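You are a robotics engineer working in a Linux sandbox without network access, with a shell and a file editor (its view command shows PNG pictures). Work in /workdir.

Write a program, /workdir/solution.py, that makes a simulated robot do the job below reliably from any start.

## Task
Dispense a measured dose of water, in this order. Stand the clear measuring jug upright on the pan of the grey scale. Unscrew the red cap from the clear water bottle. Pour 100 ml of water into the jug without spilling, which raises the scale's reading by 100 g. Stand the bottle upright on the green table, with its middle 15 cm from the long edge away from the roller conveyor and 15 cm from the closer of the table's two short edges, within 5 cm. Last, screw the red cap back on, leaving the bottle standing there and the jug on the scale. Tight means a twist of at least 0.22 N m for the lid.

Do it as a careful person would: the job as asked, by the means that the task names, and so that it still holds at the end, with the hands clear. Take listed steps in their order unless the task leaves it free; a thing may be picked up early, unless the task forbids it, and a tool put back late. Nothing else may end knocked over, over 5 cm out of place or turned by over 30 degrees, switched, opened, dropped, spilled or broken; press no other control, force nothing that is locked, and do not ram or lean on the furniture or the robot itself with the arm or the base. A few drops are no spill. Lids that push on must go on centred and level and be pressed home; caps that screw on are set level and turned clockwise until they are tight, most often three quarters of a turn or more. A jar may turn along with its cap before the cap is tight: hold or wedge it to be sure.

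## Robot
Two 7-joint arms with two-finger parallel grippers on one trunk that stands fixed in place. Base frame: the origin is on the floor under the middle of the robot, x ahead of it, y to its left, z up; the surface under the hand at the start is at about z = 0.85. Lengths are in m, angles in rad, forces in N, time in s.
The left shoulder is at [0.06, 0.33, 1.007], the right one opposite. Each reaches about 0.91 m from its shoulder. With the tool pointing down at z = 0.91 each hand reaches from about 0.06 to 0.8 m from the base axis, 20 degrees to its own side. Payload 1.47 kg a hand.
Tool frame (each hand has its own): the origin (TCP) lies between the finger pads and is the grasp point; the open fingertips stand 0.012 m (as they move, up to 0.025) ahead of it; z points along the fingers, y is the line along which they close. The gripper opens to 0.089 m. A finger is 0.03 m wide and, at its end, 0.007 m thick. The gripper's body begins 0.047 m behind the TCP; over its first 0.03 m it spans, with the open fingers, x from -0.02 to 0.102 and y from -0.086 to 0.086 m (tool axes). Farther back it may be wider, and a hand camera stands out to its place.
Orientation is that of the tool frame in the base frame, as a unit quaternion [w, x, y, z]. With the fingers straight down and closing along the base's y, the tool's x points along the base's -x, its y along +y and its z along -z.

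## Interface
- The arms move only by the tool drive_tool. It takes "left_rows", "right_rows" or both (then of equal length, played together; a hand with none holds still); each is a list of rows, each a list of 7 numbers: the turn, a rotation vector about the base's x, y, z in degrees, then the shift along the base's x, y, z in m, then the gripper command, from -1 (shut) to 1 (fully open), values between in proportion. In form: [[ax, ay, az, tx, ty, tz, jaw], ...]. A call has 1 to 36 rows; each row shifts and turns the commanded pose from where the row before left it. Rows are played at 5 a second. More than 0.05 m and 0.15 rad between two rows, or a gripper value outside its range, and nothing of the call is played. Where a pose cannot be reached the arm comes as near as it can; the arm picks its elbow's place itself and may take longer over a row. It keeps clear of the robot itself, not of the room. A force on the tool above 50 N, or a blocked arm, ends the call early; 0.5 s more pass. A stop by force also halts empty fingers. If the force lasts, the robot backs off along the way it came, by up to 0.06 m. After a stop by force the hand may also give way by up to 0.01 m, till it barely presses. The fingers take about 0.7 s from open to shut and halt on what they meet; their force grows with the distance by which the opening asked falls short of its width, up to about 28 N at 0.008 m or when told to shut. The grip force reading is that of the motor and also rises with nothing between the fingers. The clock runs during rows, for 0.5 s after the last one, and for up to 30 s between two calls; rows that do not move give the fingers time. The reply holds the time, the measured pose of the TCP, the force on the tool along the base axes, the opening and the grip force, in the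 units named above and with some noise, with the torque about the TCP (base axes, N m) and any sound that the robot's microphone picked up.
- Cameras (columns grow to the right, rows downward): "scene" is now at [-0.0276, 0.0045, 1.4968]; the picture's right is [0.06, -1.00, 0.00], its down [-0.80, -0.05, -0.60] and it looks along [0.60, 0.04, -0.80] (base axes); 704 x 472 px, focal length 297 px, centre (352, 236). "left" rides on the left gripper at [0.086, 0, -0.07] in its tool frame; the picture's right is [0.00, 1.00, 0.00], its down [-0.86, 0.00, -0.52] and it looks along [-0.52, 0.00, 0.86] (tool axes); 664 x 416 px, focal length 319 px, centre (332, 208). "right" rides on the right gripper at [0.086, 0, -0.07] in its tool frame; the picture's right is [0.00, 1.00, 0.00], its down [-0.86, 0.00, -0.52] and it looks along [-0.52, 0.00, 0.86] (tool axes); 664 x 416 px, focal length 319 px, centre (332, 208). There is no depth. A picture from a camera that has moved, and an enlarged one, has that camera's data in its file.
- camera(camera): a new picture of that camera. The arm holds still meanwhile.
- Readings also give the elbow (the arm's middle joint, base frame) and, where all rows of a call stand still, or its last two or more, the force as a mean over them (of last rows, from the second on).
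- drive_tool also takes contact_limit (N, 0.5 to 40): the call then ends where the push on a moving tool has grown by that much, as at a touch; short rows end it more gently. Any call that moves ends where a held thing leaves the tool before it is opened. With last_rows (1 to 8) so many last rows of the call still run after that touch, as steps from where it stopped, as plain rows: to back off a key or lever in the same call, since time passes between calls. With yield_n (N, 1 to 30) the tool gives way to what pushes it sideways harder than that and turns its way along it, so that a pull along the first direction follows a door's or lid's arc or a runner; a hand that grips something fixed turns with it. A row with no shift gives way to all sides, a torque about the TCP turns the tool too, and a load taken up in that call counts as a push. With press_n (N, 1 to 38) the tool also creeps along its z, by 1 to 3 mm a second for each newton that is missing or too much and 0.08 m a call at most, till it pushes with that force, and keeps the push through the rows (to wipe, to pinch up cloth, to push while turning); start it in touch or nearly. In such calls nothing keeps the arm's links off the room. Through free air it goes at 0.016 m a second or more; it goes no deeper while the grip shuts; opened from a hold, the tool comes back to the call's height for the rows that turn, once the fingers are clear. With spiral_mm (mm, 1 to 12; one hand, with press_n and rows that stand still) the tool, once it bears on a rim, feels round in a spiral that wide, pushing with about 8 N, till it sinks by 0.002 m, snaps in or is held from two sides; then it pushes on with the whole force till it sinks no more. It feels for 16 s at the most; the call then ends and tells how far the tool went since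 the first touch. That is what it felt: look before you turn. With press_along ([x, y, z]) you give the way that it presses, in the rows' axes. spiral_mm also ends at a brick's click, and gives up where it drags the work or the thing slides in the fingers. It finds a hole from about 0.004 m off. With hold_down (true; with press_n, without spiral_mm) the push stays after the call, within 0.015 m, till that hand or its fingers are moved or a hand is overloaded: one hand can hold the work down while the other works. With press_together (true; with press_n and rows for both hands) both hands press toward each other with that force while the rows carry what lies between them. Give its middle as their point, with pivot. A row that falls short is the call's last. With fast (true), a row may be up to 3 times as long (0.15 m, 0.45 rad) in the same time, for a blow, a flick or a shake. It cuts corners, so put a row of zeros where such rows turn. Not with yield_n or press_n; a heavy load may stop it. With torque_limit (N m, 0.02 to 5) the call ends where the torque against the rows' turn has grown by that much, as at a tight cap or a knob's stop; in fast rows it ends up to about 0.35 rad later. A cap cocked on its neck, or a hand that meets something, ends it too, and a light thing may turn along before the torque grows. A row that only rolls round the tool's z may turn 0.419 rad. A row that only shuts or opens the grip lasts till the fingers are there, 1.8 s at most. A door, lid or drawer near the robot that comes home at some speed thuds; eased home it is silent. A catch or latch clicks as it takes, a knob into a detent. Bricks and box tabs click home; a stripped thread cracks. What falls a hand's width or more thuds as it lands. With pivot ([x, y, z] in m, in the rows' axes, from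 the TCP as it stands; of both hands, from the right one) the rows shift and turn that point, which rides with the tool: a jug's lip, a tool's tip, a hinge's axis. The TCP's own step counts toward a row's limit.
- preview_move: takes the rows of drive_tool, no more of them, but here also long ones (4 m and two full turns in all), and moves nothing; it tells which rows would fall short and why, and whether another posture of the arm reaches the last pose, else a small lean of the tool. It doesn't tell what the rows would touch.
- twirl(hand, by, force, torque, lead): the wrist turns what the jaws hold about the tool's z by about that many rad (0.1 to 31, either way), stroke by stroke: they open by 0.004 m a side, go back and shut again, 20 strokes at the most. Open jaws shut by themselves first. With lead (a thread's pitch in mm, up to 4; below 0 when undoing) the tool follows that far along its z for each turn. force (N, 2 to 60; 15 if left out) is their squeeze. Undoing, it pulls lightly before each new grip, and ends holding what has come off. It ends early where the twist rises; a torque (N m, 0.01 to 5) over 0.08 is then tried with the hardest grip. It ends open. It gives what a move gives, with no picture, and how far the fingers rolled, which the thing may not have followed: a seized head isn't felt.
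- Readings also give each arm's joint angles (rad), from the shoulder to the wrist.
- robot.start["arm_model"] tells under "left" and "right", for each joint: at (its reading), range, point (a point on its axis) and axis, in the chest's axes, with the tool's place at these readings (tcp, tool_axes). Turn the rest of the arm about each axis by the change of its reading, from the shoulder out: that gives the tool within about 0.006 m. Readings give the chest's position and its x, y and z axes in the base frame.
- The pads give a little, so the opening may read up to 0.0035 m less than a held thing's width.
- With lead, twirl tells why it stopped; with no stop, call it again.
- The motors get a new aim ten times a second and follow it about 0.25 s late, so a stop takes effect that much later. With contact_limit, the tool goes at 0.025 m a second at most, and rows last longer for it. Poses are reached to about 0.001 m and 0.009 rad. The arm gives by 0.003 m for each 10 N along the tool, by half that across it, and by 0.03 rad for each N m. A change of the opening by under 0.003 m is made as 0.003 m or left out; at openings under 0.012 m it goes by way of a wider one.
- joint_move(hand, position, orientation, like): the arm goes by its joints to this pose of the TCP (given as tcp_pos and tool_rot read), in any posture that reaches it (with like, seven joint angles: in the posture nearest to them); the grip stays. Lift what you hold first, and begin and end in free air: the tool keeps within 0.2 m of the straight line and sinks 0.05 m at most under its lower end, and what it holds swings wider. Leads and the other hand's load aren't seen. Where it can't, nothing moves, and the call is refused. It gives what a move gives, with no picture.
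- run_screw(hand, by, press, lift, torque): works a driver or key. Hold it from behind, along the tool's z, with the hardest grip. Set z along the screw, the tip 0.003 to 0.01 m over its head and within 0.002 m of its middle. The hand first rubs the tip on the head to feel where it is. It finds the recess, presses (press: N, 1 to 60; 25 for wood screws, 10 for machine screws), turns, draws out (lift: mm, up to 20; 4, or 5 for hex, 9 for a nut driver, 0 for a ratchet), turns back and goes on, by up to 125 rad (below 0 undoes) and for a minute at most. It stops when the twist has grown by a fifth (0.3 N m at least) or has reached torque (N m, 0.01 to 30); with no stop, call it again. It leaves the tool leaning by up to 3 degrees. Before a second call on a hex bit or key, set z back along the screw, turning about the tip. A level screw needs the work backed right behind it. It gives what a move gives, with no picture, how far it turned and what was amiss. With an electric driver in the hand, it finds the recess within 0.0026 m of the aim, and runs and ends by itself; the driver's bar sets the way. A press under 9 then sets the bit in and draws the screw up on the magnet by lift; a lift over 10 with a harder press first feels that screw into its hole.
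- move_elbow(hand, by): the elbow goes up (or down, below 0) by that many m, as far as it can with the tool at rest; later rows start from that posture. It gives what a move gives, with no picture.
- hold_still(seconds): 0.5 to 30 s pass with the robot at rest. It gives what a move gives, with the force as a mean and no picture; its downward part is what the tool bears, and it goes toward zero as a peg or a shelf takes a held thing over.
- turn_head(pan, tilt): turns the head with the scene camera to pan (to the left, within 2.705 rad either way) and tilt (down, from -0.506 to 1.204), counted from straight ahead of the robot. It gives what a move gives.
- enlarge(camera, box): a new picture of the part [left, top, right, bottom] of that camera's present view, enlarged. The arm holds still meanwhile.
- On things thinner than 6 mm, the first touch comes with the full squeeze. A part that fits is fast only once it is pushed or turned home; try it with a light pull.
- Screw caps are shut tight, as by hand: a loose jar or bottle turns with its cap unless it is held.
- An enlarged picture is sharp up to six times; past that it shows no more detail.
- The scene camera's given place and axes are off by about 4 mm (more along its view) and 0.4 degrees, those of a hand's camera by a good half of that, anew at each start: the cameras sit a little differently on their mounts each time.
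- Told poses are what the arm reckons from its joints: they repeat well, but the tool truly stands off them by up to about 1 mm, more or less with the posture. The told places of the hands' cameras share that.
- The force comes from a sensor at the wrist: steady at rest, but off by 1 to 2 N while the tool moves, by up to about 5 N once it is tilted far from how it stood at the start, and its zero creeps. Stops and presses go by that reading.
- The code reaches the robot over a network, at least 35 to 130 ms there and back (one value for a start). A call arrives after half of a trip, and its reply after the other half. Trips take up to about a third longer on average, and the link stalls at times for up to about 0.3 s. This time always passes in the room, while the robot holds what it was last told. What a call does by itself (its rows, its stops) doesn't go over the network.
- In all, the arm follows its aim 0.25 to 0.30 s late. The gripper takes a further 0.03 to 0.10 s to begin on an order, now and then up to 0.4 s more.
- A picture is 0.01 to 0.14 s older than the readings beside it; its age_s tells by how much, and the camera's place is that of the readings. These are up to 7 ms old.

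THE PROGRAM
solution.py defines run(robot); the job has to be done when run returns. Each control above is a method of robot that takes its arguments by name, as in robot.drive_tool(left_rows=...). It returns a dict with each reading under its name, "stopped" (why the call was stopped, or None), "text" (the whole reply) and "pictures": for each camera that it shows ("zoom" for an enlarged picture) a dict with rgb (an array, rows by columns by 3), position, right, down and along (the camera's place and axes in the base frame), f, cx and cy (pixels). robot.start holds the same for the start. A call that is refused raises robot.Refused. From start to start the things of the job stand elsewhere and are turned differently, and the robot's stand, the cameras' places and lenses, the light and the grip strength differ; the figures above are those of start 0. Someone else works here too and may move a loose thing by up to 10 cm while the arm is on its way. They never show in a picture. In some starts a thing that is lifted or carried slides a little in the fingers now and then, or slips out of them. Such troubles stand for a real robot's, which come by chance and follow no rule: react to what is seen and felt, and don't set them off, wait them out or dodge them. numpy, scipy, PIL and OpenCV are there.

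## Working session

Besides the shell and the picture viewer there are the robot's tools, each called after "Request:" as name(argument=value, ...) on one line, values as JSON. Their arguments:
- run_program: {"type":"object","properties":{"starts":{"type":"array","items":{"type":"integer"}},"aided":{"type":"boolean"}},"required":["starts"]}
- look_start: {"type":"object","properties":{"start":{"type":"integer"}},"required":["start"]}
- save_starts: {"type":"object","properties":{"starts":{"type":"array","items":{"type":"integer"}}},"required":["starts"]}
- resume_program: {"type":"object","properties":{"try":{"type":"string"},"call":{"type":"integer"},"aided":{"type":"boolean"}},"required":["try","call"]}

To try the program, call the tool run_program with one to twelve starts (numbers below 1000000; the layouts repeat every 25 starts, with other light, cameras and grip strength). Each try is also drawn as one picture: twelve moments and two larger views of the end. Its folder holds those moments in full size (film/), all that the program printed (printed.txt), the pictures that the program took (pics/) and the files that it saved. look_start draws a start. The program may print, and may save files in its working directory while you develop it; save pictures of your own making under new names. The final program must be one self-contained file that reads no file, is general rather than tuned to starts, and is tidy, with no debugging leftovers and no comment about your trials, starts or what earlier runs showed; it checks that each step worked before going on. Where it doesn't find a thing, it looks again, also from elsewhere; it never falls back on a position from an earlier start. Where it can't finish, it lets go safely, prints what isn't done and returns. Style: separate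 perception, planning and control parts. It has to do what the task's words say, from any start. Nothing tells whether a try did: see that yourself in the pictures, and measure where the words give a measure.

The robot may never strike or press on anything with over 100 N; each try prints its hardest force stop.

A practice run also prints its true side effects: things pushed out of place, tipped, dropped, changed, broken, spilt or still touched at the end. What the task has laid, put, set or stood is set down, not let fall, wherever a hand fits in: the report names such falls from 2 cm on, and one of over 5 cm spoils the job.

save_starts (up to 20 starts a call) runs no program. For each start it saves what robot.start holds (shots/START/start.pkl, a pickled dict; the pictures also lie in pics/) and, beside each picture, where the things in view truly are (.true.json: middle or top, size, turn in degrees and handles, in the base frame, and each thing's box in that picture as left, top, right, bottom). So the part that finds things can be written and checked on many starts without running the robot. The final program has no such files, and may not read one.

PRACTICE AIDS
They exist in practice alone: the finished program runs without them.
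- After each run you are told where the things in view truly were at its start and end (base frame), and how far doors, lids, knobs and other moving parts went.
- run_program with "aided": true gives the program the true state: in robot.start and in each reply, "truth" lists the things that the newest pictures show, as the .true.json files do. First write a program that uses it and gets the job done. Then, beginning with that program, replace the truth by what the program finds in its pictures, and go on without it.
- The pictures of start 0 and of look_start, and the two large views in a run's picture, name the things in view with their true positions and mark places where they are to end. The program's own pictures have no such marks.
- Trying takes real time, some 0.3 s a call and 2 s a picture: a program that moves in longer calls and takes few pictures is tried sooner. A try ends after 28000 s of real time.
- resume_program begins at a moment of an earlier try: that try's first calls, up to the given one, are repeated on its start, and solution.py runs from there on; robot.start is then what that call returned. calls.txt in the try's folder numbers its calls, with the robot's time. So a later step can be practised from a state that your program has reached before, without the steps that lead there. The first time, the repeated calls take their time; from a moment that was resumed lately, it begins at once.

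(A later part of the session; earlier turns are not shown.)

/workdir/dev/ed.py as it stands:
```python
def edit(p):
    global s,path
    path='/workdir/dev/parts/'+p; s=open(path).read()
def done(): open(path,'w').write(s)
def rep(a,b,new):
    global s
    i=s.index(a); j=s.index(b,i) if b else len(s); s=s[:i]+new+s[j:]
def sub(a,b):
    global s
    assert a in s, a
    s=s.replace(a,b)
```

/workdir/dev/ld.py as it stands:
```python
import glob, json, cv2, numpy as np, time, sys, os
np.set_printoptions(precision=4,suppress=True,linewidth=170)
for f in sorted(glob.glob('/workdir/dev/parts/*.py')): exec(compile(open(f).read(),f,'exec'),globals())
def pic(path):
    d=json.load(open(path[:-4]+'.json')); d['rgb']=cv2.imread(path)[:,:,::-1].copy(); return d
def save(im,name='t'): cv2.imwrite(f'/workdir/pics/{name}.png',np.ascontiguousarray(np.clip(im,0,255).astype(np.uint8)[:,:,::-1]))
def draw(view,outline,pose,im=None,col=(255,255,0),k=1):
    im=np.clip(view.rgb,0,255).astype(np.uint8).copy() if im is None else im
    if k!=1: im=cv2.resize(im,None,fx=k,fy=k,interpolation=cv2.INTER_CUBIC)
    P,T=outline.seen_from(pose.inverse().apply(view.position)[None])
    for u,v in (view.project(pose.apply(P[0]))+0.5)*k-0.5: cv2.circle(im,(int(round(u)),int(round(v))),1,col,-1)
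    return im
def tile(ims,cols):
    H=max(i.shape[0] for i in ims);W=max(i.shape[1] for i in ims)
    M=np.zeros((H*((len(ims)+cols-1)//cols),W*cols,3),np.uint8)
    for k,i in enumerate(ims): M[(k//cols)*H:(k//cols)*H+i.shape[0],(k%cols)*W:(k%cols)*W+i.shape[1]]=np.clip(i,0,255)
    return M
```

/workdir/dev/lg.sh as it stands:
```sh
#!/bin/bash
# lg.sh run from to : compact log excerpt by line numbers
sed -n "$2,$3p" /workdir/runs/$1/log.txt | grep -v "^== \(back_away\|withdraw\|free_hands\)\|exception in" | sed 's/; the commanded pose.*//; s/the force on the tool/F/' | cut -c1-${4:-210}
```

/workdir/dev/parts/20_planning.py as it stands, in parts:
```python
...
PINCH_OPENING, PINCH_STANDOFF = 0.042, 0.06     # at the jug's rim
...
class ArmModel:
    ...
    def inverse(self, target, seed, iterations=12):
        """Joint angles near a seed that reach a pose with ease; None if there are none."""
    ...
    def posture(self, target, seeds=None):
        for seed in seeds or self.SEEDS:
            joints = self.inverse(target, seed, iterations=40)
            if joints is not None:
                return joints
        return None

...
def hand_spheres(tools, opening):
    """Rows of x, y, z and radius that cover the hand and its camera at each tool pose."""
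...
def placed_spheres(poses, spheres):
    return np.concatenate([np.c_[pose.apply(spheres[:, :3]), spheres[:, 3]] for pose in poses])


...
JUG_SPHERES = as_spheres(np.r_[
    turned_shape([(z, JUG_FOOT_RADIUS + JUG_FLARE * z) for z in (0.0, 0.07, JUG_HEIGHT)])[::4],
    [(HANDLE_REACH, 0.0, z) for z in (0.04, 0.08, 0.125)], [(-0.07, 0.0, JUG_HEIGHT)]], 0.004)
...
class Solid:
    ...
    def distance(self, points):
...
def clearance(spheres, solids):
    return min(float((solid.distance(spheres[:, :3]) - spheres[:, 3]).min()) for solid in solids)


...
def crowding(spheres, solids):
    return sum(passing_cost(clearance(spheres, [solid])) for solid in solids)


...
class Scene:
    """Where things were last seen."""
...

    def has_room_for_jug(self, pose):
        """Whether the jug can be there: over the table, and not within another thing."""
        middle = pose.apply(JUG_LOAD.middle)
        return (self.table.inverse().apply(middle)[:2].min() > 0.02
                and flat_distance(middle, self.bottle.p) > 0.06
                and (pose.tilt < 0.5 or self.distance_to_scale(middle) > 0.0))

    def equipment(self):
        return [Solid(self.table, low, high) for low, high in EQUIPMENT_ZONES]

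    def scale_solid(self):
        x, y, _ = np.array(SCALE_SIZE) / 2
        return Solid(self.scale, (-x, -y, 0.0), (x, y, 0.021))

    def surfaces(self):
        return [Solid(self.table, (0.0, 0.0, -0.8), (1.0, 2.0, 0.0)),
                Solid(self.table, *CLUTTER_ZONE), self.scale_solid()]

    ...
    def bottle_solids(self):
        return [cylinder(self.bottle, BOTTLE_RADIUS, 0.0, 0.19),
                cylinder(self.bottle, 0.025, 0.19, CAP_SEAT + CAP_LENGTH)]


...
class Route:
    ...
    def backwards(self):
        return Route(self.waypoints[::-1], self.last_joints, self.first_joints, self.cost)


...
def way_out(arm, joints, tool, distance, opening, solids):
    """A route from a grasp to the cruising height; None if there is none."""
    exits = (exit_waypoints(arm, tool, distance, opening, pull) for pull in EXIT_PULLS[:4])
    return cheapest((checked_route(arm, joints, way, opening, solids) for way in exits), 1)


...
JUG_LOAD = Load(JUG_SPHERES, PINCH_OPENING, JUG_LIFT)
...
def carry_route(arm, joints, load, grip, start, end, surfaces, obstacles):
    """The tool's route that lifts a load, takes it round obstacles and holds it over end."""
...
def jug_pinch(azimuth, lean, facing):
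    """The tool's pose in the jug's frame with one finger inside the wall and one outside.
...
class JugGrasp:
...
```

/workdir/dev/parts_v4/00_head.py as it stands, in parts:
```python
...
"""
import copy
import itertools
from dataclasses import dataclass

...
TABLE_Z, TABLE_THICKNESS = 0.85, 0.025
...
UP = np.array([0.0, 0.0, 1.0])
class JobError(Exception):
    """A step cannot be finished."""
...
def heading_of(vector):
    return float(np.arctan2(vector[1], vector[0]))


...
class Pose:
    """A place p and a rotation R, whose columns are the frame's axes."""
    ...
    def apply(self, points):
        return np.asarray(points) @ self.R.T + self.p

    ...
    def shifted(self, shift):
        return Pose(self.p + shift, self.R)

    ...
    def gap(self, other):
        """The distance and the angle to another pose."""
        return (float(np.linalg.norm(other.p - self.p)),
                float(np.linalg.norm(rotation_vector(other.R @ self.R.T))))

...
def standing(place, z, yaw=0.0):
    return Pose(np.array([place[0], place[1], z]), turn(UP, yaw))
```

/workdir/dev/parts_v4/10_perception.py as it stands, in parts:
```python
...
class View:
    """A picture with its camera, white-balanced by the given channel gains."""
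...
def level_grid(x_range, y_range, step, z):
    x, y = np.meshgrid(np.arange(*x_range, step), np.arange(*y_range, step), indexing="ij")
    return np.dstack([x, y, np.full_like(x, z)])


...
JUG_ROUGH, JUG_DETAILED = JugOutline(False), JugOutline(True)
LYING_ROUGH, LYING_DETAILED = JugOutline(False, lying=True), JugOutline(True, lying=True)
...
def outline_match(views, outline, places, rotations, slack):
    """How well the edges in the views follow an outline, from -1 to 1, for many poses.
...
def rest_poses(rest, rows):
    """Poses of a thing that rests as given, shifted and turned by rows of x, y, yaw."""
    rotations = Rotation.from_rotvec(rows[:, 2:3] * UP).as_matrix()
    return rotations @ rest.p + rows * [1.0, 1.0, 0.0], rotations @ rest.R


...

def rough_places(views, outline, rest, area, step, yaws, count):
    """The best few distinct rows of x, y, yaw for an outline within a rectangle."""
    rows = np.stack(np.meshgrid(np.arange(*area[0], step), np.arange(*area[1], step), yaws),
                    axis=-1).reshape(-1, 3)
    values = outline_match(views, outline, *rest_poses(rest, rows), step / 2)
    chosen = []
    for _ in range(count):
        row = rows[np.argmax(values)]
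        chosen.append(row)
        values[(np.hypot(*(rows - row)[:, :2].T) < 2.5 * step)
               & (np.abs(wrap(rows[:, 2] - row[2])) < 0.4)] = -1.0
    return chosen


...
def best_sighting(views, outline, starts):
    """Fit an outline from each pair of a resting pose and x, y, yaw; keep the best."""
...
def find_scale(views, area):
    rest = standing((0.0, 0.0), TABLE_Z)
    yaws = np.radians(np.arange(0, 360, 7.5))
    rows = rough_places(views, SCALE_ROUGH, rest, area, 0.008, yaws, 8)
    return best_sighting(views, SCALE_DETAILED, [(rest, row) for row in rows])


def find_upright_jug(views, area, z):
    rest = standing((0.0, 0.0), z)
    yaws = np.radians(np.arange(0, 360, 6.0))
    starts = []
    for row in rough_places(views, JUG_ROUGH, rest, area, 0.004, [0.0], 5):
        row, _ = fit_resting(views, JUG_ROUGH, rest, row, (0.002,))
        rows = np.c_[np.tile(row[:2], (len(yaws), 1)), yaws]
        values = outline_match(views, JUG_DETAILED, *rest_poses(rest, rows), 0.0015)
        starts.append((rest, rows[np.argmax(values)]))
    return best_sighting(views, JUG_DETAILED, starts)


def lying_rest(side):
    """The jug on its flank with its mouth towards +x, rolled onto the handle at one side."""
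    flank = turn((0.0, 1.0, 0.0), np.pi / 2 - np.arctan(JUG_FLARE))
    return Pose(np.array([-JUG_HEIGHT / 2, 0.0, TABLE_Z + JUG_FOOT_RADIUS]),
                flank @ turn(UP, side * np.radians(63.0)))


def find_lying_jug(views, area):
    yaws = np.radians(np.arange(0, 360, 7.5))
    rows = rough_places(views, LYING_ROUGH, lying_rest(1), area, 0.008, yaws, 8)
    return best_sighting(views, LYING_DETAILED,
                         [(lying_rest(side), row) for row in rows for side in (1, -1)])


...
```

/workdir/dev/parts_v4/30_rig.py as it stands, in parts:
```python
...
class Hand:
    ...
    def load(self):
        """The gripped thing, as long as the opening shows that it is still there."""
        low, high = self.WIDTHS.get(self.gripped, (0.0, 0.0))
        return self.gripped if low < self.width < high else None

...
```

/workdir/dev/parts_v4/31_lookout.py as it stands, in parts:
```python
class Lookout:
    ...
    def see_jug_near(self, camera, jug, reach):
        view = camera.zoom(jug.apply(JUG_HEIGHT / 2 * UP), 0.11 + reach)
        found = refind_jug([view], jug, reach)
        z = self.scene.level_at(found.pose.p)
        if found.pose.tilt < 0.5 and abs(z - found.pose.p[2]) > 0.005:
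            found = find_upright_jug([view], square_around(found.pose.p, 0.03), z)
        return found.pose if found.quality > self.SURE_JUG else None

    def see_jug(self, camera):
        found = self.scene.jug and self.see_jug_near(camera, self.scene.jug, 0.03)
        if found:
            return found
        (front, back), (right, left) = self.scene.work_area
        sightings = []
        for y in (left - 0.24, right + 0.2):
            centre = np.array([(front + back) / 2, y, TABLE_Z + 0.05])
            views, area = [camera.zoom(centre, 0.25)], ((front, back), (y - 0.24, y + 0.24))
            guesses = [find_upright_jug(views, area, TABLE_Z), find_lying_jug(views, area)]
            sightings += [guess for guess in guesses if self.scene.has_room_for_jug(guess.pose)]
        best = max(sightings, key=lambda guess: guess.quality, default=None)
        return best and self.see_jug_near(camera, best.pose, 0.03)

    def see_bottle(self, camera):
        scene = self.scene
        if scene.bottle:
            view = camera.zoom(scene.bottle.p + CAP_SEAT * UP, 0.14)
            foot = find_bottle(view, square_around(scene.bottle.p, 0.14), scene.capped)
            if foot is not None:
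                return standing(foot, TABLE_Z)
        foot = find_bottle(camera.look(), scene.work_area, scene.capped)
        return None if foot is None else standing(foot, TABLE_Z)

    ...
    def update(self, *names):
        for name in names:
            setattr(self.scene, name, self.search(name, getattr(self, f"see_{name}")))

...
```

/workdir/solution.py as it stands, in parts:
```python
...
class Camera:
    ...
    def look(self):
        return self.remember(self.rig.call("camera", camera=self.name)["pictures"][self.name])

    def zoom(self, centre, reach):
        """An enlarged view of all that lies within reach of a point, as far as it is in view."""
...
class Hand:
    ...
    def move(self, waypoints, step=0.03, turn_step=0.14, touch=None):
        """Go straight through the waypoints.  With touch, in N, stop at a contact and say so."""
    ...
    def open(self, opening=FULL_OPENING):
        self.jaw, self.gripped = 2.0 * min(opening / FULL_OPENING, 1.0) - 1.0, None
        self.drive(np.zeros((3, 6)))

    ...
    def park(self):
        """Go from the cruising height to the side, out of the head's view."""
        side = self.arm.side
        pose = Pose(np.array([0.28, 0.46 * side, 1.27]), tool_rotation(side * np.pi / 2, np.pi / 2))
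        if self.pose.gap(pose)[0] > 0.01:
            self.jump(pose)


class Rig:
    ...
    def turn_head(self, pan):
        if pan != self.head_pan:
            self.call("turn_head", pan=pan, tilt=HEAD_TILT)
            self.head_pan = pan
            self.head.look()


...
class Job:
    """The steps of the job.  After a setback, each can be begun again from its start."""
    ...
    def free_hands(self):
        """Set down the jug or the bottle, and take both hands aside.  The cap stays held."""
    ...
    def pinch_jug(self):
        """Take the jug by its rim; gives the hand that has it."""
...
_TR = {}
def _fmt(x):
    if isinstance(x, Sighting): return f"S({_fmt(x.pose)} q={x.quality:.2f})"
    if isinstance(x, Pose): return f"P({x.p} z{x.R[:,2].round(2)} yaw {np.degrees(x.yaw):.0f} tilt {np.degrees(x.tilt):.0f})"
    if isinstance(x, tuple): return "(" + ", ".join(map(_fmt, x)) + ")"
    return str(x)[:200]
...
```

View /workdir/pics/t.png

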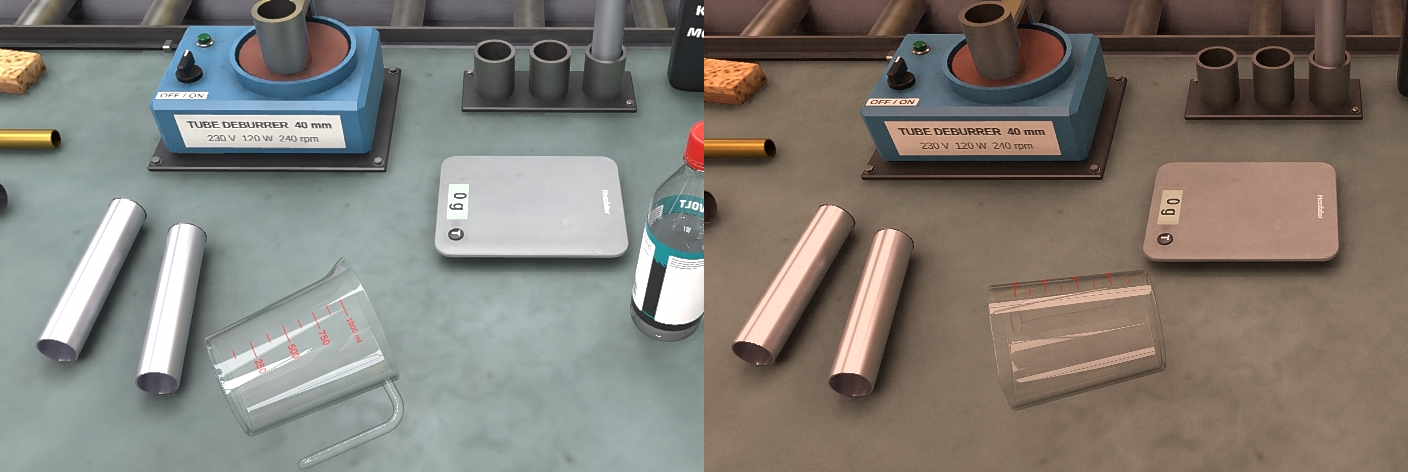

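```bash
cd /workdir; grep -n "has_room_for_jug\|rough_places\|find_lying_jug\|find_upright_jug\|refind_jug" dev/parts/*.py; python - <<'E'
exec(open('/workdir/dev/ed.py').read())
edit('10_perception.py')
rep('def rough_places(','    values = outline_match(views, outline, *rest_poses(rest, rows), step / 2)','''def anywhere(places):
    return np.ones(len(places), bool)


def rough_places(views, outline, rest, area, step, yaws, count, is_free=anywhere):
    """The best few distinct rows of x, y, yaw for an outline at the free places of an area."""
    places = level_grid(*area, step, TABLE_Z).reshape(-1, 3)
    places = places[is_free(places)]
    rows = np.c_[np.repeat(places[:, :2], len(yaws), axis=0), np.tile(yaws, len(places))]
''')
sub("def find_upright_jug(views, area, z):","def find_upright_jug(views, area, z, is_free=anywhere):")
sub("rough_places(views, JUG_ROUGH, rest, area, 0.004, [0.0], 5)","rough_places(views, JUG_ROUGH, rest, area, 0.004, [0.0], 5, is_free)")
sub("def find_lying_jug(views, area):","def find_lying_jug(views, area, is_free=anywhere):")
sub("area, 0.008, yaws, 8)\n    return best_sighting(views, LYING","area, 0.008, yaws, 10, is_free)\n    return best_sighting(views, LYING")
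done()
edit('20_planning.py')
rep('    def has_room_for_jug(','    def equipment(','''    def have_room_for_jug(self, places, lying):
        """Whether the jug's middle can be over each place: on the table, in no other thing."""
        solids = self.equipment() + self.bottle_solids() + [self.scale_solid()] * lying
        room = np.min([solid.distance(places + 0.01 * UP) for solid in solids], axis=0)
        return (room > 0.03) & (self.table.inverse().apply(places)[:, :2].min(axis=1) > 0.02)

''')
done()
edit('31_lookout.py')
rep('        (front, back), (right, left) = self.scene.work_area\n        sightings','    def see_bottle','''        (front, back), (right, left) = self.scene.work_area
        can_stand, can_lie = (functools.partial(self.scene.have_room_for_jug, lying=lying)
                              for lying in (False, True))
        guesses = []
        for y in (left - 0.24, right + 0.2):
            centre = np.array([(front + back) / 2, y, TABLE_Z + 0.05])
            views, area = [camera.zoom(centre, 0.25)], ((front, back), (y - 0.24, y + 0.24))
            guesses += [find_upright_jug(views, area, TABLE_Z, can_stand),
                        find_lying_jug(views, area, can_lie)]
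        return self.see_jug_near(camera, max(guesses, key=lambda guess: guess.quality).pose, 0.03)

''')
done()
edit('00_head.py')
sub("import copy\n","import copy\nimport functools\n")
done()
E
cat > dev/hook_lay.py <<'E'

# ---- dev scenario: lay the jug down, and take it up again and again
import pickle
_sv = Job.survey
_DATA = []
def _truth_jug(self, side):
    c, yaw, tilt = _TR["measuring jug"]
    rest = lying_rest(side); a = np.radians(yaw) - rest.yaw
    pose = standing((0, 0), 0, a) @ rest
    return pose.shifted((np.array(c) - pose.apply([0.0155, 0, 0.0725])) * [1, 1, 0])
def _targets(sc, rng, side, around=None):
    while True:
        a = rng.uniform(-np.pi, np.pi) if around is None else around + rng.choice([1, 1, 1, -0.5]) * rng.uniform(0.4, 1.3)
        mid = sc.table.apply([rng.uniform(0.08, 0.29), rng.uniform(0.38, 0.61), 0])
        target = standing(mid, 0, a) @ lying_rest(side)
        if clearance(placed_spheres([target], JUG_SPHERES), sc.bottle_solids() + [sc.scale_solid()]) > 0.02: yield target
def _route(sc, arm, q, grip, target):
    solids = sc.surfaces() + sc.equipment() + sc.bottle_solids()
    if not np.isfinite(crowding(hand_spheres([target @ grip], PINCH_OPENING), solids)): return None
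    q2 = arm.posture(target @ grip)
    out = q2 is not None and way_out(arm, q2, target @ grip, 0.09, PINCH_OPENING, solids)
    route = out and carry_route(arm, q, JUG_LOAD, grip, sc.jug, target, sc.surfaces(), sc.equipment() + sc.bottle_solids())
    return (route, out) if route else None
def _put(self, hand, route, out):
    hand.move(route.waypoints[1:], step=0.014, turn_step=0.1)
    hand.move([hand.pose.shifted(-0.06 * UP)], step=0.004, touch=3.0)
    hand.open(PINCH_OPENING)
    hand.move(out.waypoints[1:], step=0.02)
    hand.park()
def _sv2(self):
    global plan_jug_grasp
    _sv(self)
    sc = self.scene
    rng = np.random.default_rng(int(abs(self.rig.head.gains[0]) * 1e6))
    solids = sc.surfaces() + sc.equipment() + sc.bottle_solids()
    side = rng.choice([1, -1])
    for target in itertools.islice(_targets(sc, rng, side), 4000):
        grip = jug_pinch(rng.choice([1, -1]) * np.radians(rng.uniform(45, 135)), np.radians(rng.choice([25, 40])), rng.choice([1, -1]))
        hand = self.rig.hands[rng.choice(["left", "right"])]; arm = hand.arm
        if not np.isfinite(crowding(hand_spheres([target @ grip, sc.jug @ grip], PINCH_OPENING), solids)): continue
        q = arm.posture(sc.jug @ grip)
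        leave = q is not None and way_out(arm, q, sc.jug @ grip, 0.06, PINCH_OPENING, solids)
        found = leave and _route(sc, arm, q, grip, target)
        if found: break
    real = plan_jug_grasp
    plan_jug_grasp = lambda *a: JugGrasp(hand.side, grip, leave.backwards(), 0)
    try: self.pinch_jug()
    finally: plan_jug_grasp = real
    _put(self, hand, *found)
    notes = []
    for n in range(_LOOPS):
        self.rig.turn_head(0.0); self.rig.head.look()
        if _TR["measuring jug"][2] < 80: notes.append("up"); break
        true = _truth_jug(self, side)
        views = []; zoom = self.rig.head.zoom
        self.rig.head.zoom = lambda *a: views.append(zoom(*a)) or views[-1]
        sc.jug = None; seen = self.lookout.see_jug(self.rig.head)
        del self.rig.head.zoom
        views.append(zoom(true.apply(JUG_LOAD.middle), 0.14))
        _DATA.append(dict(true=(true.p, true.R), side=side, table=(sc.table.p, sc.table.R), scale=(sc.scale.p, sc.scale.R), bottle=sc.bottle.p,
                          views=[dict(rgb=np.clip(v.rgb, 0, 255).astype(np.uint8), position=v.position, right=v.axes[0], down=v.axes[1], along=v.axes[2], f=v.f, cx=v.centre[0] + .5, cy=v.centre[1] + .5) for v in views]))
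        pickle.dump(_DATA, open("lying.pkl", "wb"))
        ok = seen is not None and true.gap(seen)[0] < 0.025 and true.gap(seen)[1] < 0.2
        note = f"{np.degrees(heading_of(true.R[:, 2])):.0f}{'' if ok else ' MISS' if seen is None else ' WRONG'}"
        print("HOOK true", _fmt(true), note, file=_LOG)
        sc.jug = seen if ok else true
        if n == _LOOPS - 1: notes.append(note); break
        try:
            if plan_jug_grasp({s: h.arm for s, h in self.rig.hands.items()}, sc) is None: notes.append(note + " NOPLAN"); break
            hand = self.pinch_jug()
            grip = sc.jug.inverse() @ hand.pose
            found = next(filter(None, (_route(sc, hand.arm, hand.joints, grip, t) for t in itertools.islice(_targets(sc, rng, side, heading_of(true.R[:, 2])), 150))), None)
            if not found: notes.append(note + " stuck"); self.free_hands(); break
            _put(self, hand, *found)
        except Setback as e:
            note += f" SETBACK({e})"; self.free_hands()
        notes.append(note)
    print("HOOK", side, "; ".join(notes))
    self.lookout.update("jug")
_K = []
def _sv3(self):
    if _K: return _sv(self)
    _K.append(1); _sv2(self)
Job.survey = _sv3
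def _pour_stop(self): raise JobError("test")
Job.open_bottle = _pour_stop
_LOOPS = 7
E
dev/build.sh dev; cat dev/hook_lay.py >> solution.py
```

```text
dev/parts/10_perception.py:276:def rough_places(views, outline, rest, area, step, yaws, count):
dev/parts/10_perception.py:312:    rows = rough_places(views, SCALE_ROUGH, rest, area, 0.008, yaws, 8)
dev/parts/10_perception.py:316:def find_upright_jug(views, area, z):
dev/parts/10_perception.py:320:    for row in rough_places(views, JUG_ROUGH, rest, area, 0.004, [0.0], 5):
dev/parts/10_perception.py:335:def find_lying_jug(views, area):
dev/parts/10_perception.py:337:    rows = rough_places(views, LYING_ROUGH, lying_rest(1), area, 0.008, yaws, 8)
dev/parts/10_perception.py:342:def refind_jug(views, jug, reach):
dev/parts/10_perception.py:346:        return find_upright_jug(views, area, jug.p[2])
dev/parts/10_perception.py:347:    return find_lying_jug(views, area)
dev/parts/20_planning.py:215:    def has_room_for_jug(self, pose):
dev/parts/31_lookout.py:42:        found = refind_jug([view], jug, reach)
dev/parts/31_lookout.py:45:            found = find_upright_jug([view], square_around(found.pose.p, 0.03), z)
dev/parts/31_lookout.py:57:            guesses = [find_upright_jug(views, area, TABLE_Z), find_lying_jug(views, area)]
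dev/parts/31_lookout.py:58:            sightings += [guess for guess in guesses if self.scene.has_room_for_jug(guess.pose)]
dev/parts/32_steps.py:110:        seen = refind_jug([hand.camera.look()], scene.jug, 0.03)
2259 solution.py
```

Request:
run_program(starts=[6,12,14,19,23,35], aided=true)

```text
start 6: the program ran to its end; ended at 230 s after 120 calls; force stops 0; side effects: jug tipped; picture: runs/036_start6/film.png
truly, at the start (base frame, m): measuring jug middle [0.451, 0.164, 0.922], turned -12.0 degrees; kitchen scale pan top [0.65, 0.052, 0.868], turned 180.0 degrees; deionised water bottle middle [0.48, -0.088, 0.971], turned -25.0 degrees; deburring table top [0.45, 0.18, 0.85], turned 180.0 degrees; lid middle [0.48, -0.088, 1.085], turned -25.0 degrees
truly, at the end (base frame, m): measuring jug middle [0.437, 0.095, 0.898], turned -157.0 degrees; kitchen scale pan top [0.65, 0.052, 0.868], turned 180.0 degrees; deionised water bottle middle [0.48, -0.088, 0.971], turned -25.0 degrees; deburring table top [0.45, 0.18, 0.85], turned 180.0 degrees; lid middle [0.48, -0.088, 1.085], turned -25.0 degrees; kitchen scale tare button middle [0.595, 0.156, 0.869], slid to -0.0 (shut 0.0, open 0.002); silver tube sample middle [0.491, 0.448, 0.87], turned -83.0 degrees; kitchen scale middle [0.65, 0.07, 0.859], turned 180.0 degrees
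truly, parts that move: kitchen scale tare button slides from 0 (shut) to 2 (open) mm: -0 at the start, -0 to -0 on the way, -0 at the end; abrasive disc turns from 0 (shut) to 360 (open) degrees: 0 at the start, 0 to 0 on the way, 0 at the end; deburrer switch turns from 0 (shut) to 60 (open) degrees: 0 at the start, 0 to 0 on the way, 0 at the end
Trying again: the left hand fell short of its aim.
Trying again: the left hand fell short of its aim.
Trying again: the left hand fell short of its aim.
Trying again: the left hand fell short of its aim.
Stopped: the left hand fell short of its aim. Not done: find the things; stand the jug on the scale; unscrew the cap; pour the water; stand the bottle in its place; screw the cap on; clear the hands.
The hands could not be cleared: the left hand fell short of its aim.

start 12: the program ran to its end; ended at 168 s after 83 calls; force stops 0; side effects: jug tipped; jug is still touched; picture: runs/036_start12/film.png
truly, at the start (base frame, m): measuring jug middle [0.429, 0.183, 0.922], turned 103.0 degrees; kitchen scale pan top [0.65, 0.052, 0.868], turned 180.0 degrees; deionised water bottle middle [0.414, -0.15, 0.971], turned 124.0 degrees; deburring table top [0.45, 0.18, 0.85], turned 180.0 degrees; lid middle [0.414, -0.15, 1.085], turned 124.0 degrees
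truly, at the end (base frame, m): measuring jug middle [0.579, 0.296, 0.982], turned -73.0 degrees; kitchen scale pan top [0.65, 0.052, 0.868], turned 180.0 degrees; deionised water bottle middle [0.414, -0.15, 0.971], turned 124.0 degrees; deburring table top [0.45, 0.18, 0.85], turned 180.0 degrees; silver tube sample middle [0.491, 0.448, 0.87], turned -83.0 degrees; kitchen scale tare button middle [0.595, 0.156, 0.869], slid to -0.0 (shut 0.0, open 0.002); silver tube sample middle [0.53, 0.543, 0.87], turned -92.0 degrees; kitchen scale middle [0.65, 0.07, 0.859], turned 180.0 degrees; abrasive disc middle [0.83, 0.365, 0.949], turned to 0.0 degrees (shut 0.0, open 360.0); deburrer switch middle [0.795, 0.49, 0.952], turned to 0.0 degrees (shut 0.0, open 60.0)
truly, parts that move: kitchen scale tare button slides from 0 (shut) to 2 (open) mm: -0 at the start, -0 to -0 on the way, -0 at the end; deburrer switch turns from 0 (shut) to 60 (open) degrees: 0 at the start, 0 to 0 on the way, 0 at the end; abrasive disc turns from 0 (shut) to 360 (open) degrees: 0 at the start, 0 to 0 on the way, 0 at the end
Trying again: the right hand was stopped in row 7 (right hand): the arm was blocked (forearm on something outside); the commanded pose is now the measured one.
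Trying again: the right hand was stopped in row 7 (right hand): the arm was blocked (forearm on something outside); the commanded pose is now the measured one.
Trying again: the right hand was stopped in row 7 (right hand): the arm was blocked (forearm on something outside); the commanded pose is now the measured one.
Trying again: the right hand was stopped in row 7 (right hand): the arm was blocked (forearm on something outside); the commanded pose is now the measured one.
Stopped: the right hand was stopped in row 7 (right hand): the arm was blocked (forearm on something outside); the commanded pose is now the measured one. Not done: find the things; stand the jug on the scale; unscrew the cap; pour the water; stand the bottle in its place; screw the cap on; clear the hands.
The hands could not be cleared: the right hand was stopped in row 5 (right hand): the arm was blocked (forearm on something outside); the commanded pose is now the measured one.

start 14: the program ran to its end; ended at 525 s after 292 calls; force stops 0; side effects: none; picture: runs/036_start14/film.png
truly, at the start (base frame, m): measuring jug middle [0.496, 0.166, 0.922], turned 48.0 degrees; kitchen scale pan top [0.7, 0.052, 0.868], turned 180.0 degrees; deionised water bottle middle [0.454, -0.219, 0.971], turned -18.0 degrees; deburring table top [0.5, 0.18, 0.85], turned 180.0 degrees; lid middle [0.454, -0.219, 1.085], turned -18.0 degrees
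truly, at the end (base frame, m): measuring jug middle [0.703, 0.04, 0.94], turned -46.0 degrees; kitchen scale pan top [0.7, 0.052, 0.868], turned 180.0 degrees; deionised water bottle middle [0.454, -0.219, 0.971], turned -18.0 degrees; deburring table top [0.5, 0.18, 0.85], turned 180.0 degrees; lid middle [0.454, -0.219, 1.085], turned -18.0 degrees
truly, parts that move: kitchen scale tare button slides from 0 (shut) to 2 (open) mm: -0 at the start, -0 to -0 on the way, -0 at the end; abrasive disc turns from 0 (shut) to 360 (open) degrees: 0 at the start, 0 to 0 on the way, 0 at the end; deburrer switch turns from 0 (shut) to 60 (open) degrees: 0 at the start, 0 to 0 on the way, 0 at the end
HOOK -1 173; 137; 174; -116; -77; -99 MISS; -116
Trying again: the jug doesn't hang on the left hand.
Stopped: test. Not done: unscrew the cap; pour the water; stand the bottle in its place; screw the cap on; clear the hands.

start 19: the program ran to its end; ended at 74 s after 45 calls; force stops 0; side effects: jug tipped; picture: runs/036_start19/film.png
truly, at the start (base frame, m): measuring jug middle [0.424, 0.098, 0.922], turned -125.0 degrees; kitchen scale pan top [0.65, -0.048, 0.868], turned 180.0 degrees; deionised water bottle middle [0.484, -0.147, 0.971], turned 4.0 degrees; deburring table top [0.45, 0.08, 0.85], turned 180.0 degrees; lid middle [0.484, -0.147, 1.085], turned 4.0 degrees
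truly, at the end (base frame, m): measuring jug middle [0.416, 0.035, 0.898], turned -25.0 degrees; kitchen scale pan top [0.65, -0.048, 0.868], turned 180.0 degrees; deionised water bottle middle [0.484, -0.147, 0.971], turned 4.0 degrees; deburring table top [0.45, 0.08, 0.85], turned 180.0 degrees; lid middle [0.484, -0.147, 1.085], turned 4.0 degrees; kitchen scale tare button middle [0.595, 0.056, 0.869], slid to -0.0 (shut 0.0, open 0.002); silver tube sample middle [0.491, 0.348, 0.87], turned -83.0 degrees; kitchen scale middle [0.65, -0.03, 0.859], turned 180.0 degrees; abrasive disc middle [0.83, 0.265, 0.949], turned to 0.0 degrees (shut 0.0, open 360.0); silver tube sample middle [0.53, 0.443, 0.87], turned -92.0 degrees; deburrer switch middle [0.795, 0.39, 0.952], turned to 0.0 degrees (shut 0.0, open 60.0)
truly, parts that move: kitchen scale tare button slides from 0 (shut) to 2 (open) mm: -0 at the start, -0 to -0 on the way, -0 at the end; abrasive disc turns from 0 (shut) to 360 (open) degrees: 0 at the start, 0 to 0 on the way, 0 at the end; deburrer switch turns from 0 (shut) to 60 (open) degrees: 0 at the start, 0 to 0 on the way, 0 at the end
Trying again: the left hand fell short of its aim.
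Trying again: the left hand fell short of its aim.
Trying again: the left hand fell short of its aim.
Trying again: the left hand fell short of its aim.
Stopped: the left hand fell short of its aim. Not done: find the things; stand the jug on the scale; unscrew the cap; pour the water; stand the bottle in its place; screw the cap on; clear the hands.
The hands could not be cleared: the left hand fell short of its aim.

start 23: the program ran to its end; ended at 529 s after 272 calls; force stops 0; side effects: none; picture: runs/036_start23/film.png
truly, at the start (base frame, m): measuring jug middle [0.39, 0.076, 0.922], turned 147.0 degrees; kitchen scale pan top [0.6, -0.048, 0.868], turned 180.0 degrees; deionised water bottle middle [0.458, -0.1, 0.971], turned -78.0 degrees; deburring table top [0.4, 0.08, 0.85], turned 180.0 degrees; lid middle [0.458, -0.1, 1.085], turned -78.0 degrees
truly, at the end (base frame, m): measuring jug middle [0.591, -0.057, 0.94], turned -149.0 degrees; kitchen scale pan top [0.6, -0.048, 0.868], turned 180.0 degrees; deionised water bottle middle [0.458, -0.1, 0.971], turned -78.0 degrees; deburring table top [0.4, 0.08, 0.85], turned 180.0 degrees; lid middle [0.458, -0.1, 1.085], turned -78.0 degrees; silver tube sample middle [0.441, 0.348, 0.87], turned -83.0 degrees; silver tube sample middle [0.48, 0.443, 0.87], turned -92.0 degrees
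truly, parts that move: kitchen scale tare button slides from 0 (shut) to 2 (open) mm: -0 at the start, -0 to -0 on the way, -0 at the end; abrasive disc turns from 0 (shut) to 360 (open) degrees: 0 at the start, 0 to 0 on the way, 0 at the end; deburrer switch turns from 0 (shut) to 60 (open) degrees: 0 at the start, 0 to 0 on the way, 0 at the end
HOOK -1 -118; -145; -123; -94 MISS; -120; -144; -106 WRONG
Stopped: test. Not done: unscrew the cap; pour the water; stand the bottle in its place; screw the cap on; clear the hands.

start 35: the program ran to its end; ended at 128 s after 76 calls; force stops 0; side effects: none; picture: runs/036_start35/film.png
truly, at the start (base frame, m): measuring jug middle [0.523, 0.226, 0.922], turned 4.0 degrees; kitchen scale pan top [0.7, -0.048, 0.868], turned 180.0 degrees; deionised water bottle middle [0.494, -0.309, 0.971], turned -81.0 degrees; deburring table top [0.5, 0.08, 0.85], turned -180.0 degrees; lid middle [0.494, -0.309, 1.085], turned -81.0 degrees; kitchen scale tare button middle [0.645, 0.056, 0.869], slid to -0.0 (shut 0.0, open 0.002); kitchen scale middle [0.7, -0.03, 0.859], turned 180.0 degrees
truly, at the end (base frame, m): measuring jug middle [0.691, -0.035, 0.94], turned 163.0 degrees; kitchen scale pan top [0.7, -0.048, 0.868], turned -180.0 degrees; deionised water bottle middle [0.494, -0.309, 0.971], turned -81.0 degrees; deburring table top [0.5, 0.08, 0.85], turned -180.0 degrees; lid middle [0.494, -0.309, 1.085], turned -81.0 degrees
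truly, parts that move: kitchen scale tare button slides from 0 (shut) to 2 (open) mm: -0 at the start, -0 to -0 on the way, -0 at the end; abrasive disc turns from 0 (shut) to 360 (open) degrees: 0 at the start, 0 to 0 on the way, 0 at the end; deburrer switch turns from 0 (shut) to 60 (open) degrees: 0 at the start, 0 to 0 on the way, 0 at the end
HOOK -1 up
Stopped: test. Not done: unscrew the cap; pour the water; stand the bottle in its place; screw the cap on; clear the hands.
```

```bash
cd /workdir; for s in 6 19 12; do n=$(grep -n "fell short\|blocked" runs/036_start$s/log.txt | head -1 | cut -d: -f1); [ -z "$n" ] && n=0; m=$(grep -n "== clear_up" runs/036_start$s/log.txt | head -1 | cut -d: -f1); grep "HOOK true" runs/036_start$s/log.txt; dev/lg.sh 036_start$s $((m-22)) $((m+9)) 190 | grep -v "hold_still\|truth cap"; echo; done
```

```text
HOOK true P([0.3757 0.0889 0.8985] z[0.56 0.83 0.07] yaw 144 tilt 86) 56
HOOK true P([0.4678 0.0998 0.8985] z[-0.14  0.99  0.07] yaw -174 tilt 86) 98 WRONG
HOOK true P([0.5063 0.1879 0.8985] z[-0.78  0.63  0.07] yaw -131 tilt 86) 141
97 t=None camera camera=left
98 t=None enlarge camera=scene box=[182, 189, 311, 318]
    refit_pinched_jug -> S(P([0.5069 0.1815 0.8985] z[-0.77  0.64  0.07] yaw -132 tilt 86) q=0.41)
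== pinch_jug -> <<run_path>.Hand object at 0x7f9ab10a67b0>
99 t=200.9 drive_tool left_rows=11 | [0.3932, 0.1457, 0.9917] q[2.3, -0.7, -2.0, 1.8, -2.8, -1.2, -0.6] F[-0.5, -0.2, -2.2] T[0.02, 0.06, 0.01] w0.0084
      truth jug [0.44, 0.097, 0.935] -158.0 83  INHAND [-0.0474  0.0475  0.0572]
100 t=203.6 drive_tool left_rows=16 contact_limit=3.0 | [0.3931, 0.1454, 0.9592] q[2.3, -0.7, -2.1, 1.9, -2.8, -1.1, -0.7] F[-0.3, 0.1, -1.9] T[0.05, 0.07, -0.01] w0.0084 {'stopped': "stoppe
      truth jug [0.439, 0.097, 0.902] -158.0 83  INHAND [-0.0463  0.0474  0.0577]
101 t=205.2 drive_tool left_rows=3 | [0.3935, 0.1457, 0.9591] q[2.3, -0.7, -2.1, 1.9, -2.8, -1.1, -0.7] F[-0.3, -0.2, 0.1] T[0.04, -0.03, -0.01] w0.0417
      truth jug [0.437, 0.095, 0.898] -157.0 86 
102 t=208.6 drive_tool left_rows=15 | [0.4172, 0.2109, 1.1831] q[2.3, -0.8, -1.6, 1.2, -3.1, -1.7, -0.1] F[-0.2, -0.1, 0.0] T[0.05, -0.02, -0.02] w0.0417
103 t=209.8 drive_tool right_rows=3 | [0.2802, -0.4597, 1.2694] q[-0.0, -0.5, -0.3, 1.6, -0.1, 2.1, 1.2] F[0.3, 0.4, 0.0] T[-0.06, 0.04, 0.0] w0.0888
104 t=211.4 drive_tool left_rows=3 | [0.4177, 0.2107, 1.1826] q[2.3, -0.8, -1.6, 1.2, -3.1, -1.7, -0.1] F[-0.4, 0.1, -0.5] T[-0.05, -0.02, 0.01] w0.0615
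105 t=212.4 drive_tool left_rows=6 | [0.4177, 0.2118, 1.1836] q[2.3, -0.8, -1.6, 1.2, -3.1, -1.7, -0.1] F[-0.5, -0.1, -0.4] T[-0.02, -0.04, 0.01] w0.0615
== clear_up
106 t=213.7 drive_tool right_rows=3 | [0.2802, -0.4598, 1.2694] q[-0.0, -0.5, -0.3, 1.6, -0.1, 2.1, 1.2] F[0.3, 0.3, 0.0] T[-0.04, 0.05, 0.01] w0.0888
107 t=215.1 drive_tool left_rows=3 | [0.4178, 0.2119, 1.1836] q[2.3, -0.8, -1.6, 1.2, -3.1, -1.7, -0.1] F[-0.6, -0.1, -0.3] T[-0.02, -0.05, 0.02] w0.0816
108 t=216.2 drive_tool left_rows=6 | [0.4177, 0.2135, 1.1844] q[2.3, -0.8, -1.6, 1.2, -3.1, -1.7, -0.1] F[-0.6, -0.4, -0.5] T[0.0, -0.03, 0.0] w0.0816

    find_bottle -> [ 0.4829 -0.1463  0.85  ]
18 t=31.3 drive_tool left_rows=17 contact_limit=4.0 | [0.3746, 0.1356, 1.0267] q[0.4, -0.5, 0.4, 2.4, -0.3, 1.1, 1.6] F[-0.3, 0.1, 0.5] T[-0.04, -0.04, -0.02] w0.042
20 t=None camera camera=left
    find_upright_jug -> S(P([0.4346 0.1106 0.85  ] z[0. 0. 1.] yaw -126 tilt 0) q=0.51)
21 t=33.4 drive_tool left_rows=1 contact_limit=4.0 | [0.3748, 0.1367, 1.0267] q[0.4, -0.5, 0.4, 2.4, -0.3, 1.1, 1.6] F[-0.2, 0.3, 0.5] T[-0.05, -0.02, -0.01] w0.042
22 t=36.6 drive_tool left_rows=13 contact_limit=4.0 | [0.3961, 0.1509, 0.9719] q[0.3, -0.4, 0.4, 2.5, -0.3, 0.9, 1.6] F[-0.2, 0.2, 0.5] T[-0.05, -0.03, -0.01] w0.042
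    REST left None [-0.15  0.14  0.53]
24 t=39.9 drive_tool left_rows=4 | [0.3962, 0.1507, 0.972] q[0.3, -0.4, 0.4, 2.5, -0.3, 0.9, 1.6] F[0.0, 0.0, 0.5] T[0.01, 0.01, -0.01] w0.0075
      truth jug [0.428, 0.1, 0.923] -120.0 1  INHAND [-0.033   0.0552  0.043 ]
25 t=None camera camera=left
26 t=None enlarge camera=scene box=[256, 197, 363, 304]
    refit_pinched_jug -> S(P([0.439  0.1128 0.85  ] z[0. 0. 1.] yaw -120 tilt 0) q=0.38)
== pinch_jug -> <<run_path>.Hand object at 0x7fae653ba7b0>
27 t=48.0 drive_tool left_rows=35 | [0.4363, 0.0765, 1.0005] q[0.0, 0.6, 0.1, 1.7, 1.0, 2.1, 2.6] F[0.1, 0.2, -1.9] T[0.02, -0.01, 0.05] w0.0075
      truth jug [0.416, 0.038, 0.937] -19.0 85  INHAND [-0.0322  0.0558  0.0422]
28 t=50.7 drive_tool left_rows=16 contact_limit=3.0 | [0.4364, 0.076, 0.9678] q[0.0, 0.7, 0.1, 1.7, 1.0, 2.0, 2.6] F[0.3, 0.0, -0.8] T[-0.07, -0.07, 0.06] w0.0075 {'stopped': "stopped in row
      truth jug [0.416, 0.037, 0.904] -19.0 85  INHAND [-0.0323  0.0561  0.0426]
29 t=52.1 drive_tool left_rows=3 | [0.4364, 0.076, 0.9678] q[0.0, 0.7, 0.1, 1.7, 1.0, 2.0, 2.6] F[0.0, 0.2, -0.2] T[-0.02, 0.03, 0.06] w0.042
      truth jug [0.416, 0.035, 0.898] -25.0 86 
30 t=56.3 drive_tool left_rows=19 | [0.5013, 0.1373, 1.1746] q[0.2, 0.7, -0.5, 1.1, 1.6, 2.6, 3.1] F[-0.1, 0.2, 0.1] T[0.0, 0.0, 0.06] w0.042
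== clear_up
31 t=57.5 drive_tool right_rows=3 | [0.2799, -0.4604, 1.2704] q[-0.0, -0.5, -0.3, 1.6, -0.1, 2.1, 1.2] F[-0.1, 0.1, 0.2] T[0.0, -0.02, 0.0] w0.0888
32 t=59.0 drive_tool left_rows=3 | [0.5015, 0.1374, 1.1743] q[0.2, 0.7, -0.5, 1.1, 1.6, 2.6, 3.1] F[0.1, 0.1, 0.0] T[-0.01, 0.01, 0.03] w0.062
33 t=60.0 drive_tool left_rows=10 | [0.5025, 0.1384, 1.1748] q[0.2, 0.7, -0.4, 1.1, 1.5, 2.6, 3.1] F[-0.1, -0.2, -0.4] T[-0.05, 0.05, 0.02] w0.062

HOOK true P([0.4141 0.2057 0.8985] z[-0.09  0.99  0.07] yaw -177 tilt 86) 95
HOOK true P([0.4881 0.1671 0.8985] z[-0.85  0.53  0.07] yaw -124 tilt 86) 148
67 t=133.7 drive_tool right_rows=22 contact_limit=4.0 | [0.297, 0.2216, 0.9918] q[0.9, 0.2, 0.6, 2.1, -1.7, 1.1, 0.6] F[-0.2, 1.2, 0.1] T[-0.07, 0.02, -0.16] w0.042
69 t=None camera camera=right
    find_lying_jug -> S(P([0.4912 0.1657 0.8985] z[-0.83  0.55  0.07] yaw -125 tilt 86) q=0.44)
70 t=136.1 drive_tool right_rows=2 contact_limit=4.0 | [0.3057, 0.2249, 0.9924] q[0.9, 0.3, 0.6, 2.1, -1.7, 1.1, 0.6] F[-0.3, 1.1, 0.0] T[-0.05, 0.01, -0.17] w0.042
71 t=140.7 drive_tool right_rows=19 contact_limit=4.0 | [0.3855, 0.2554, 0.9619] q[0.8, 0.5, 0.5, 1.9, -1.9, 1.0, 0.6] F[-0.3, 1.0, -0.1] T[-0.05, -0.01, -0.15] w0.042
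    REST right None [-0.25  1.16  0.02]
73 t=144.0 drive_tool right_rows=4 | [0.3848, 0.2556, 0.9633] q[0.8, 0.5, 0.5, 1.9, -1.9, 1.0, 0.5] F[-0.5, 1.7, 2.7] T[-0.48, -0.01, -0.2] w0.0064
      truth jug [0.42, 0.196, 0.9] -125.0 86  INHAND [-0.0635 -0.0617  0.031 ]
74 t=None camera camera=right
75 t=None enlarge camera=scene box=[216, 202, 327, 312]
    refit_pinched_jug -> S(P([0.4929 0.1611 0.8985] z[-0.85  0.52  0.07] yaw -124 tilt 86) q=0.19)
== pinch_jug -> <<run_path>.Hand object at 0x7fb886da34d0>
76 t=148.7 drive_tool right_rows=17 | [0.4989, 0.2957, 1.0017] q[0.3, 0.8, 0.8, 1.3, -3.0, -0.1, 0.7] F[-0.1, 1.5, -1.5] T[-0.08, 0.13, -0.08] w0.0064
      truth jug [0.566, 0.279, 0.938] -79.0 86  INHAND [-0.0636 -0.0621  0.0307]
77 t=152.6 drive_tool right_rows=16 contact_limit=3.0 | [0.5041, 0.2936, 0.988] q[0.2, 1.0, 1.0, 1.4, -2.7, 0.0, 0.2] F[0.0, 1.0, -1.2] T[-0.1, 0.15, -0.06] w0.0064 {'stopped': 'stopped in r
      truth jug [0.573, 0.277, 0.926] -79.0 87  INHAND [-0.0639 -0.0621  0.0304]
78 t=155.2 drive_tool right_rows=20 contact_limit=3.0 | [0.5044, 0.2937, 0.9975] q[0.1, 1.0, 1.0, 1.4, -2.7, 0.1, 0.2] F[0.1, 1.1, -1.3] T[-0.1, 0.16, -0.07] w0.0064 {'stopped': 'stopped in 
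      truth jug [0.575, 0.279, 0.936] -78.0 89  INHAND [-0.0639 -0.0625  0.0315]
== clear_up
79 t=157.9 drive_tool right_rows=20 contact_limit=3.0 | [0.5047, 0.2965, 1.0072] q[0.1, 1.0, 1.1, 1.4, -2.7, 0.1, 0.2] F[-0.1, 1.1, -1.7] T[-0.03, 0.13, -0.08] w0.0064 {'stopped': 'stopped i
      truth jug [0.576, 0.283, 0.947] -77.0 90  INHAND [-0.0633 -0.0625  0.0313]
== clear_up
80 t=160.6 drive_tool right_rows=20 contact_limit=3.0 | [0.5042, 0.2989, 1.0173] q[0.1, 1.0, 1.1, 1.4, -2.8, 0.1, 0.2] F[0.0, 1.2, -1.6] T[-0.06, 0.14, -0.09] w0.0064 {'stopped': 'stopped in
      truth jug [0.577, 0.286, 0.959] -76.0 91  INHAND [-0.0637 -0.0621  0.0308]
```

```bash
cd /workdir; cat > dev/lyingdata.py <<'E'
import pickle
def lying_data():
    out=[]
    for f in sorted(glob.glob('/workdir/runs/*/lying.pkl')):
        for k,d in enumerate(pickle.load(open(f,'rb'))):
            sc=Scene(Pose(*d['table']),Pose(*d['scale']),None,standing(d['bottle'],TABLE_Z))
            out.append((f.split('/')[-2]+f':{k}',sc,Pose(*d['true']),d['side'],d['views']))
    return out
E
cat > dev/t43.py <<'E'
exec(open('/workdir/dev/ld.py').read()); exec(open('/workdir/dev/lyingdata.py').read())
ims=[]
for name,sc,true,side,views in lying_data():
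    v=View(views[-1]); m=true.apply(JUG_LOAD.middle); h=heading_of(true.R[:,2])
    res=[]
    for s,dh in ((side,0),(-side,0),(side,np.pi),(-side,np.pi)):
        r=best_sighting([v],LYING_DETAILED,[(lying_rest(s),np.array([m[0]+dx,m[1],h+dh])) for dx in (-0.006,0.006,0.015)]); res.append(r)
    print(name,side,round(np.degrees(h)),' '.join('%.2f'%r.quality for r in res),(res[0].pose.p-true.p)[:2].round(3))
    if res[0].quality<0.52: ims.append(draw(v,LYING_DETAILED,res[0].pose)[:,100:600])
save(tile(ims[:6],3))
E
python dev/t43.py
```

```text
036_start12:0 1 95 0.64 0.62 0.43 0.40 [-0.003 -0.002]
036_start12:1 1 148 0.70 0.58 0.28 0.32 [-0.004 -0.004]
036_start14:0 -1 173 0.57 0.42 0.22 0.26 [-0.001  0.002]
036_start14:1 -1 137 0.61 0.42 0.23 0.30 [-0.003  0.   ]
036_start14:2 -1 174 0.60 0.41 0.23 0.24 [-0.002 -0.   ]
036_start14:3 -1 -116 0.50 0.48 0.24 0.34 [-0.001 -0.   ]
036_start14:4 -1 -77 0.56 0.44 0.25 0.33 [-0.002 -0.001]
036_start14:5 -1 -99 0.46 0.44 0.29 0.32 [0.001 0.   ]
036_start14:6 -1 -116 0.59 0.47 0.29 0.36 [-0.002  0.001]
036_start23:0 -1 -118 0.65 0.50 0.28 0.36 [ 0.001 -0.002]
036_start23:1 -1 -145 0.65 0.47 0.24 0.30 [ 0.001 -0.002]
036_start23:2 -1 -123 0.67 0.50 0.27 0.35 [ 0.    -0.002]
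036_start23:3 -1 -94 0.63 0.53 0.29 0.36 [ 0.002 -0.003]
036_start23:4 -1 -120 0.62 0.49 0.30 0.38 [ 0.001 -0.002]
036_start23:5 -1 -144 0.66 0.46 0.24 0.30 [-0.    -0.001]
036_start23:6 -1 -106 0.63 0.53 0.32 0.38 [ 0.002 -0.003]
036_start6:0 1 56 0.49 0.35 0.29 0.33 [ 0.001 -0.004]
036_start6:1 1 98 0.38 0.43 0.24 0.20 [-0.001 -0.005]
036_start6:2 1 141 0.54 0.41 0.24 0.30 [ 0.002 -0.005]
```

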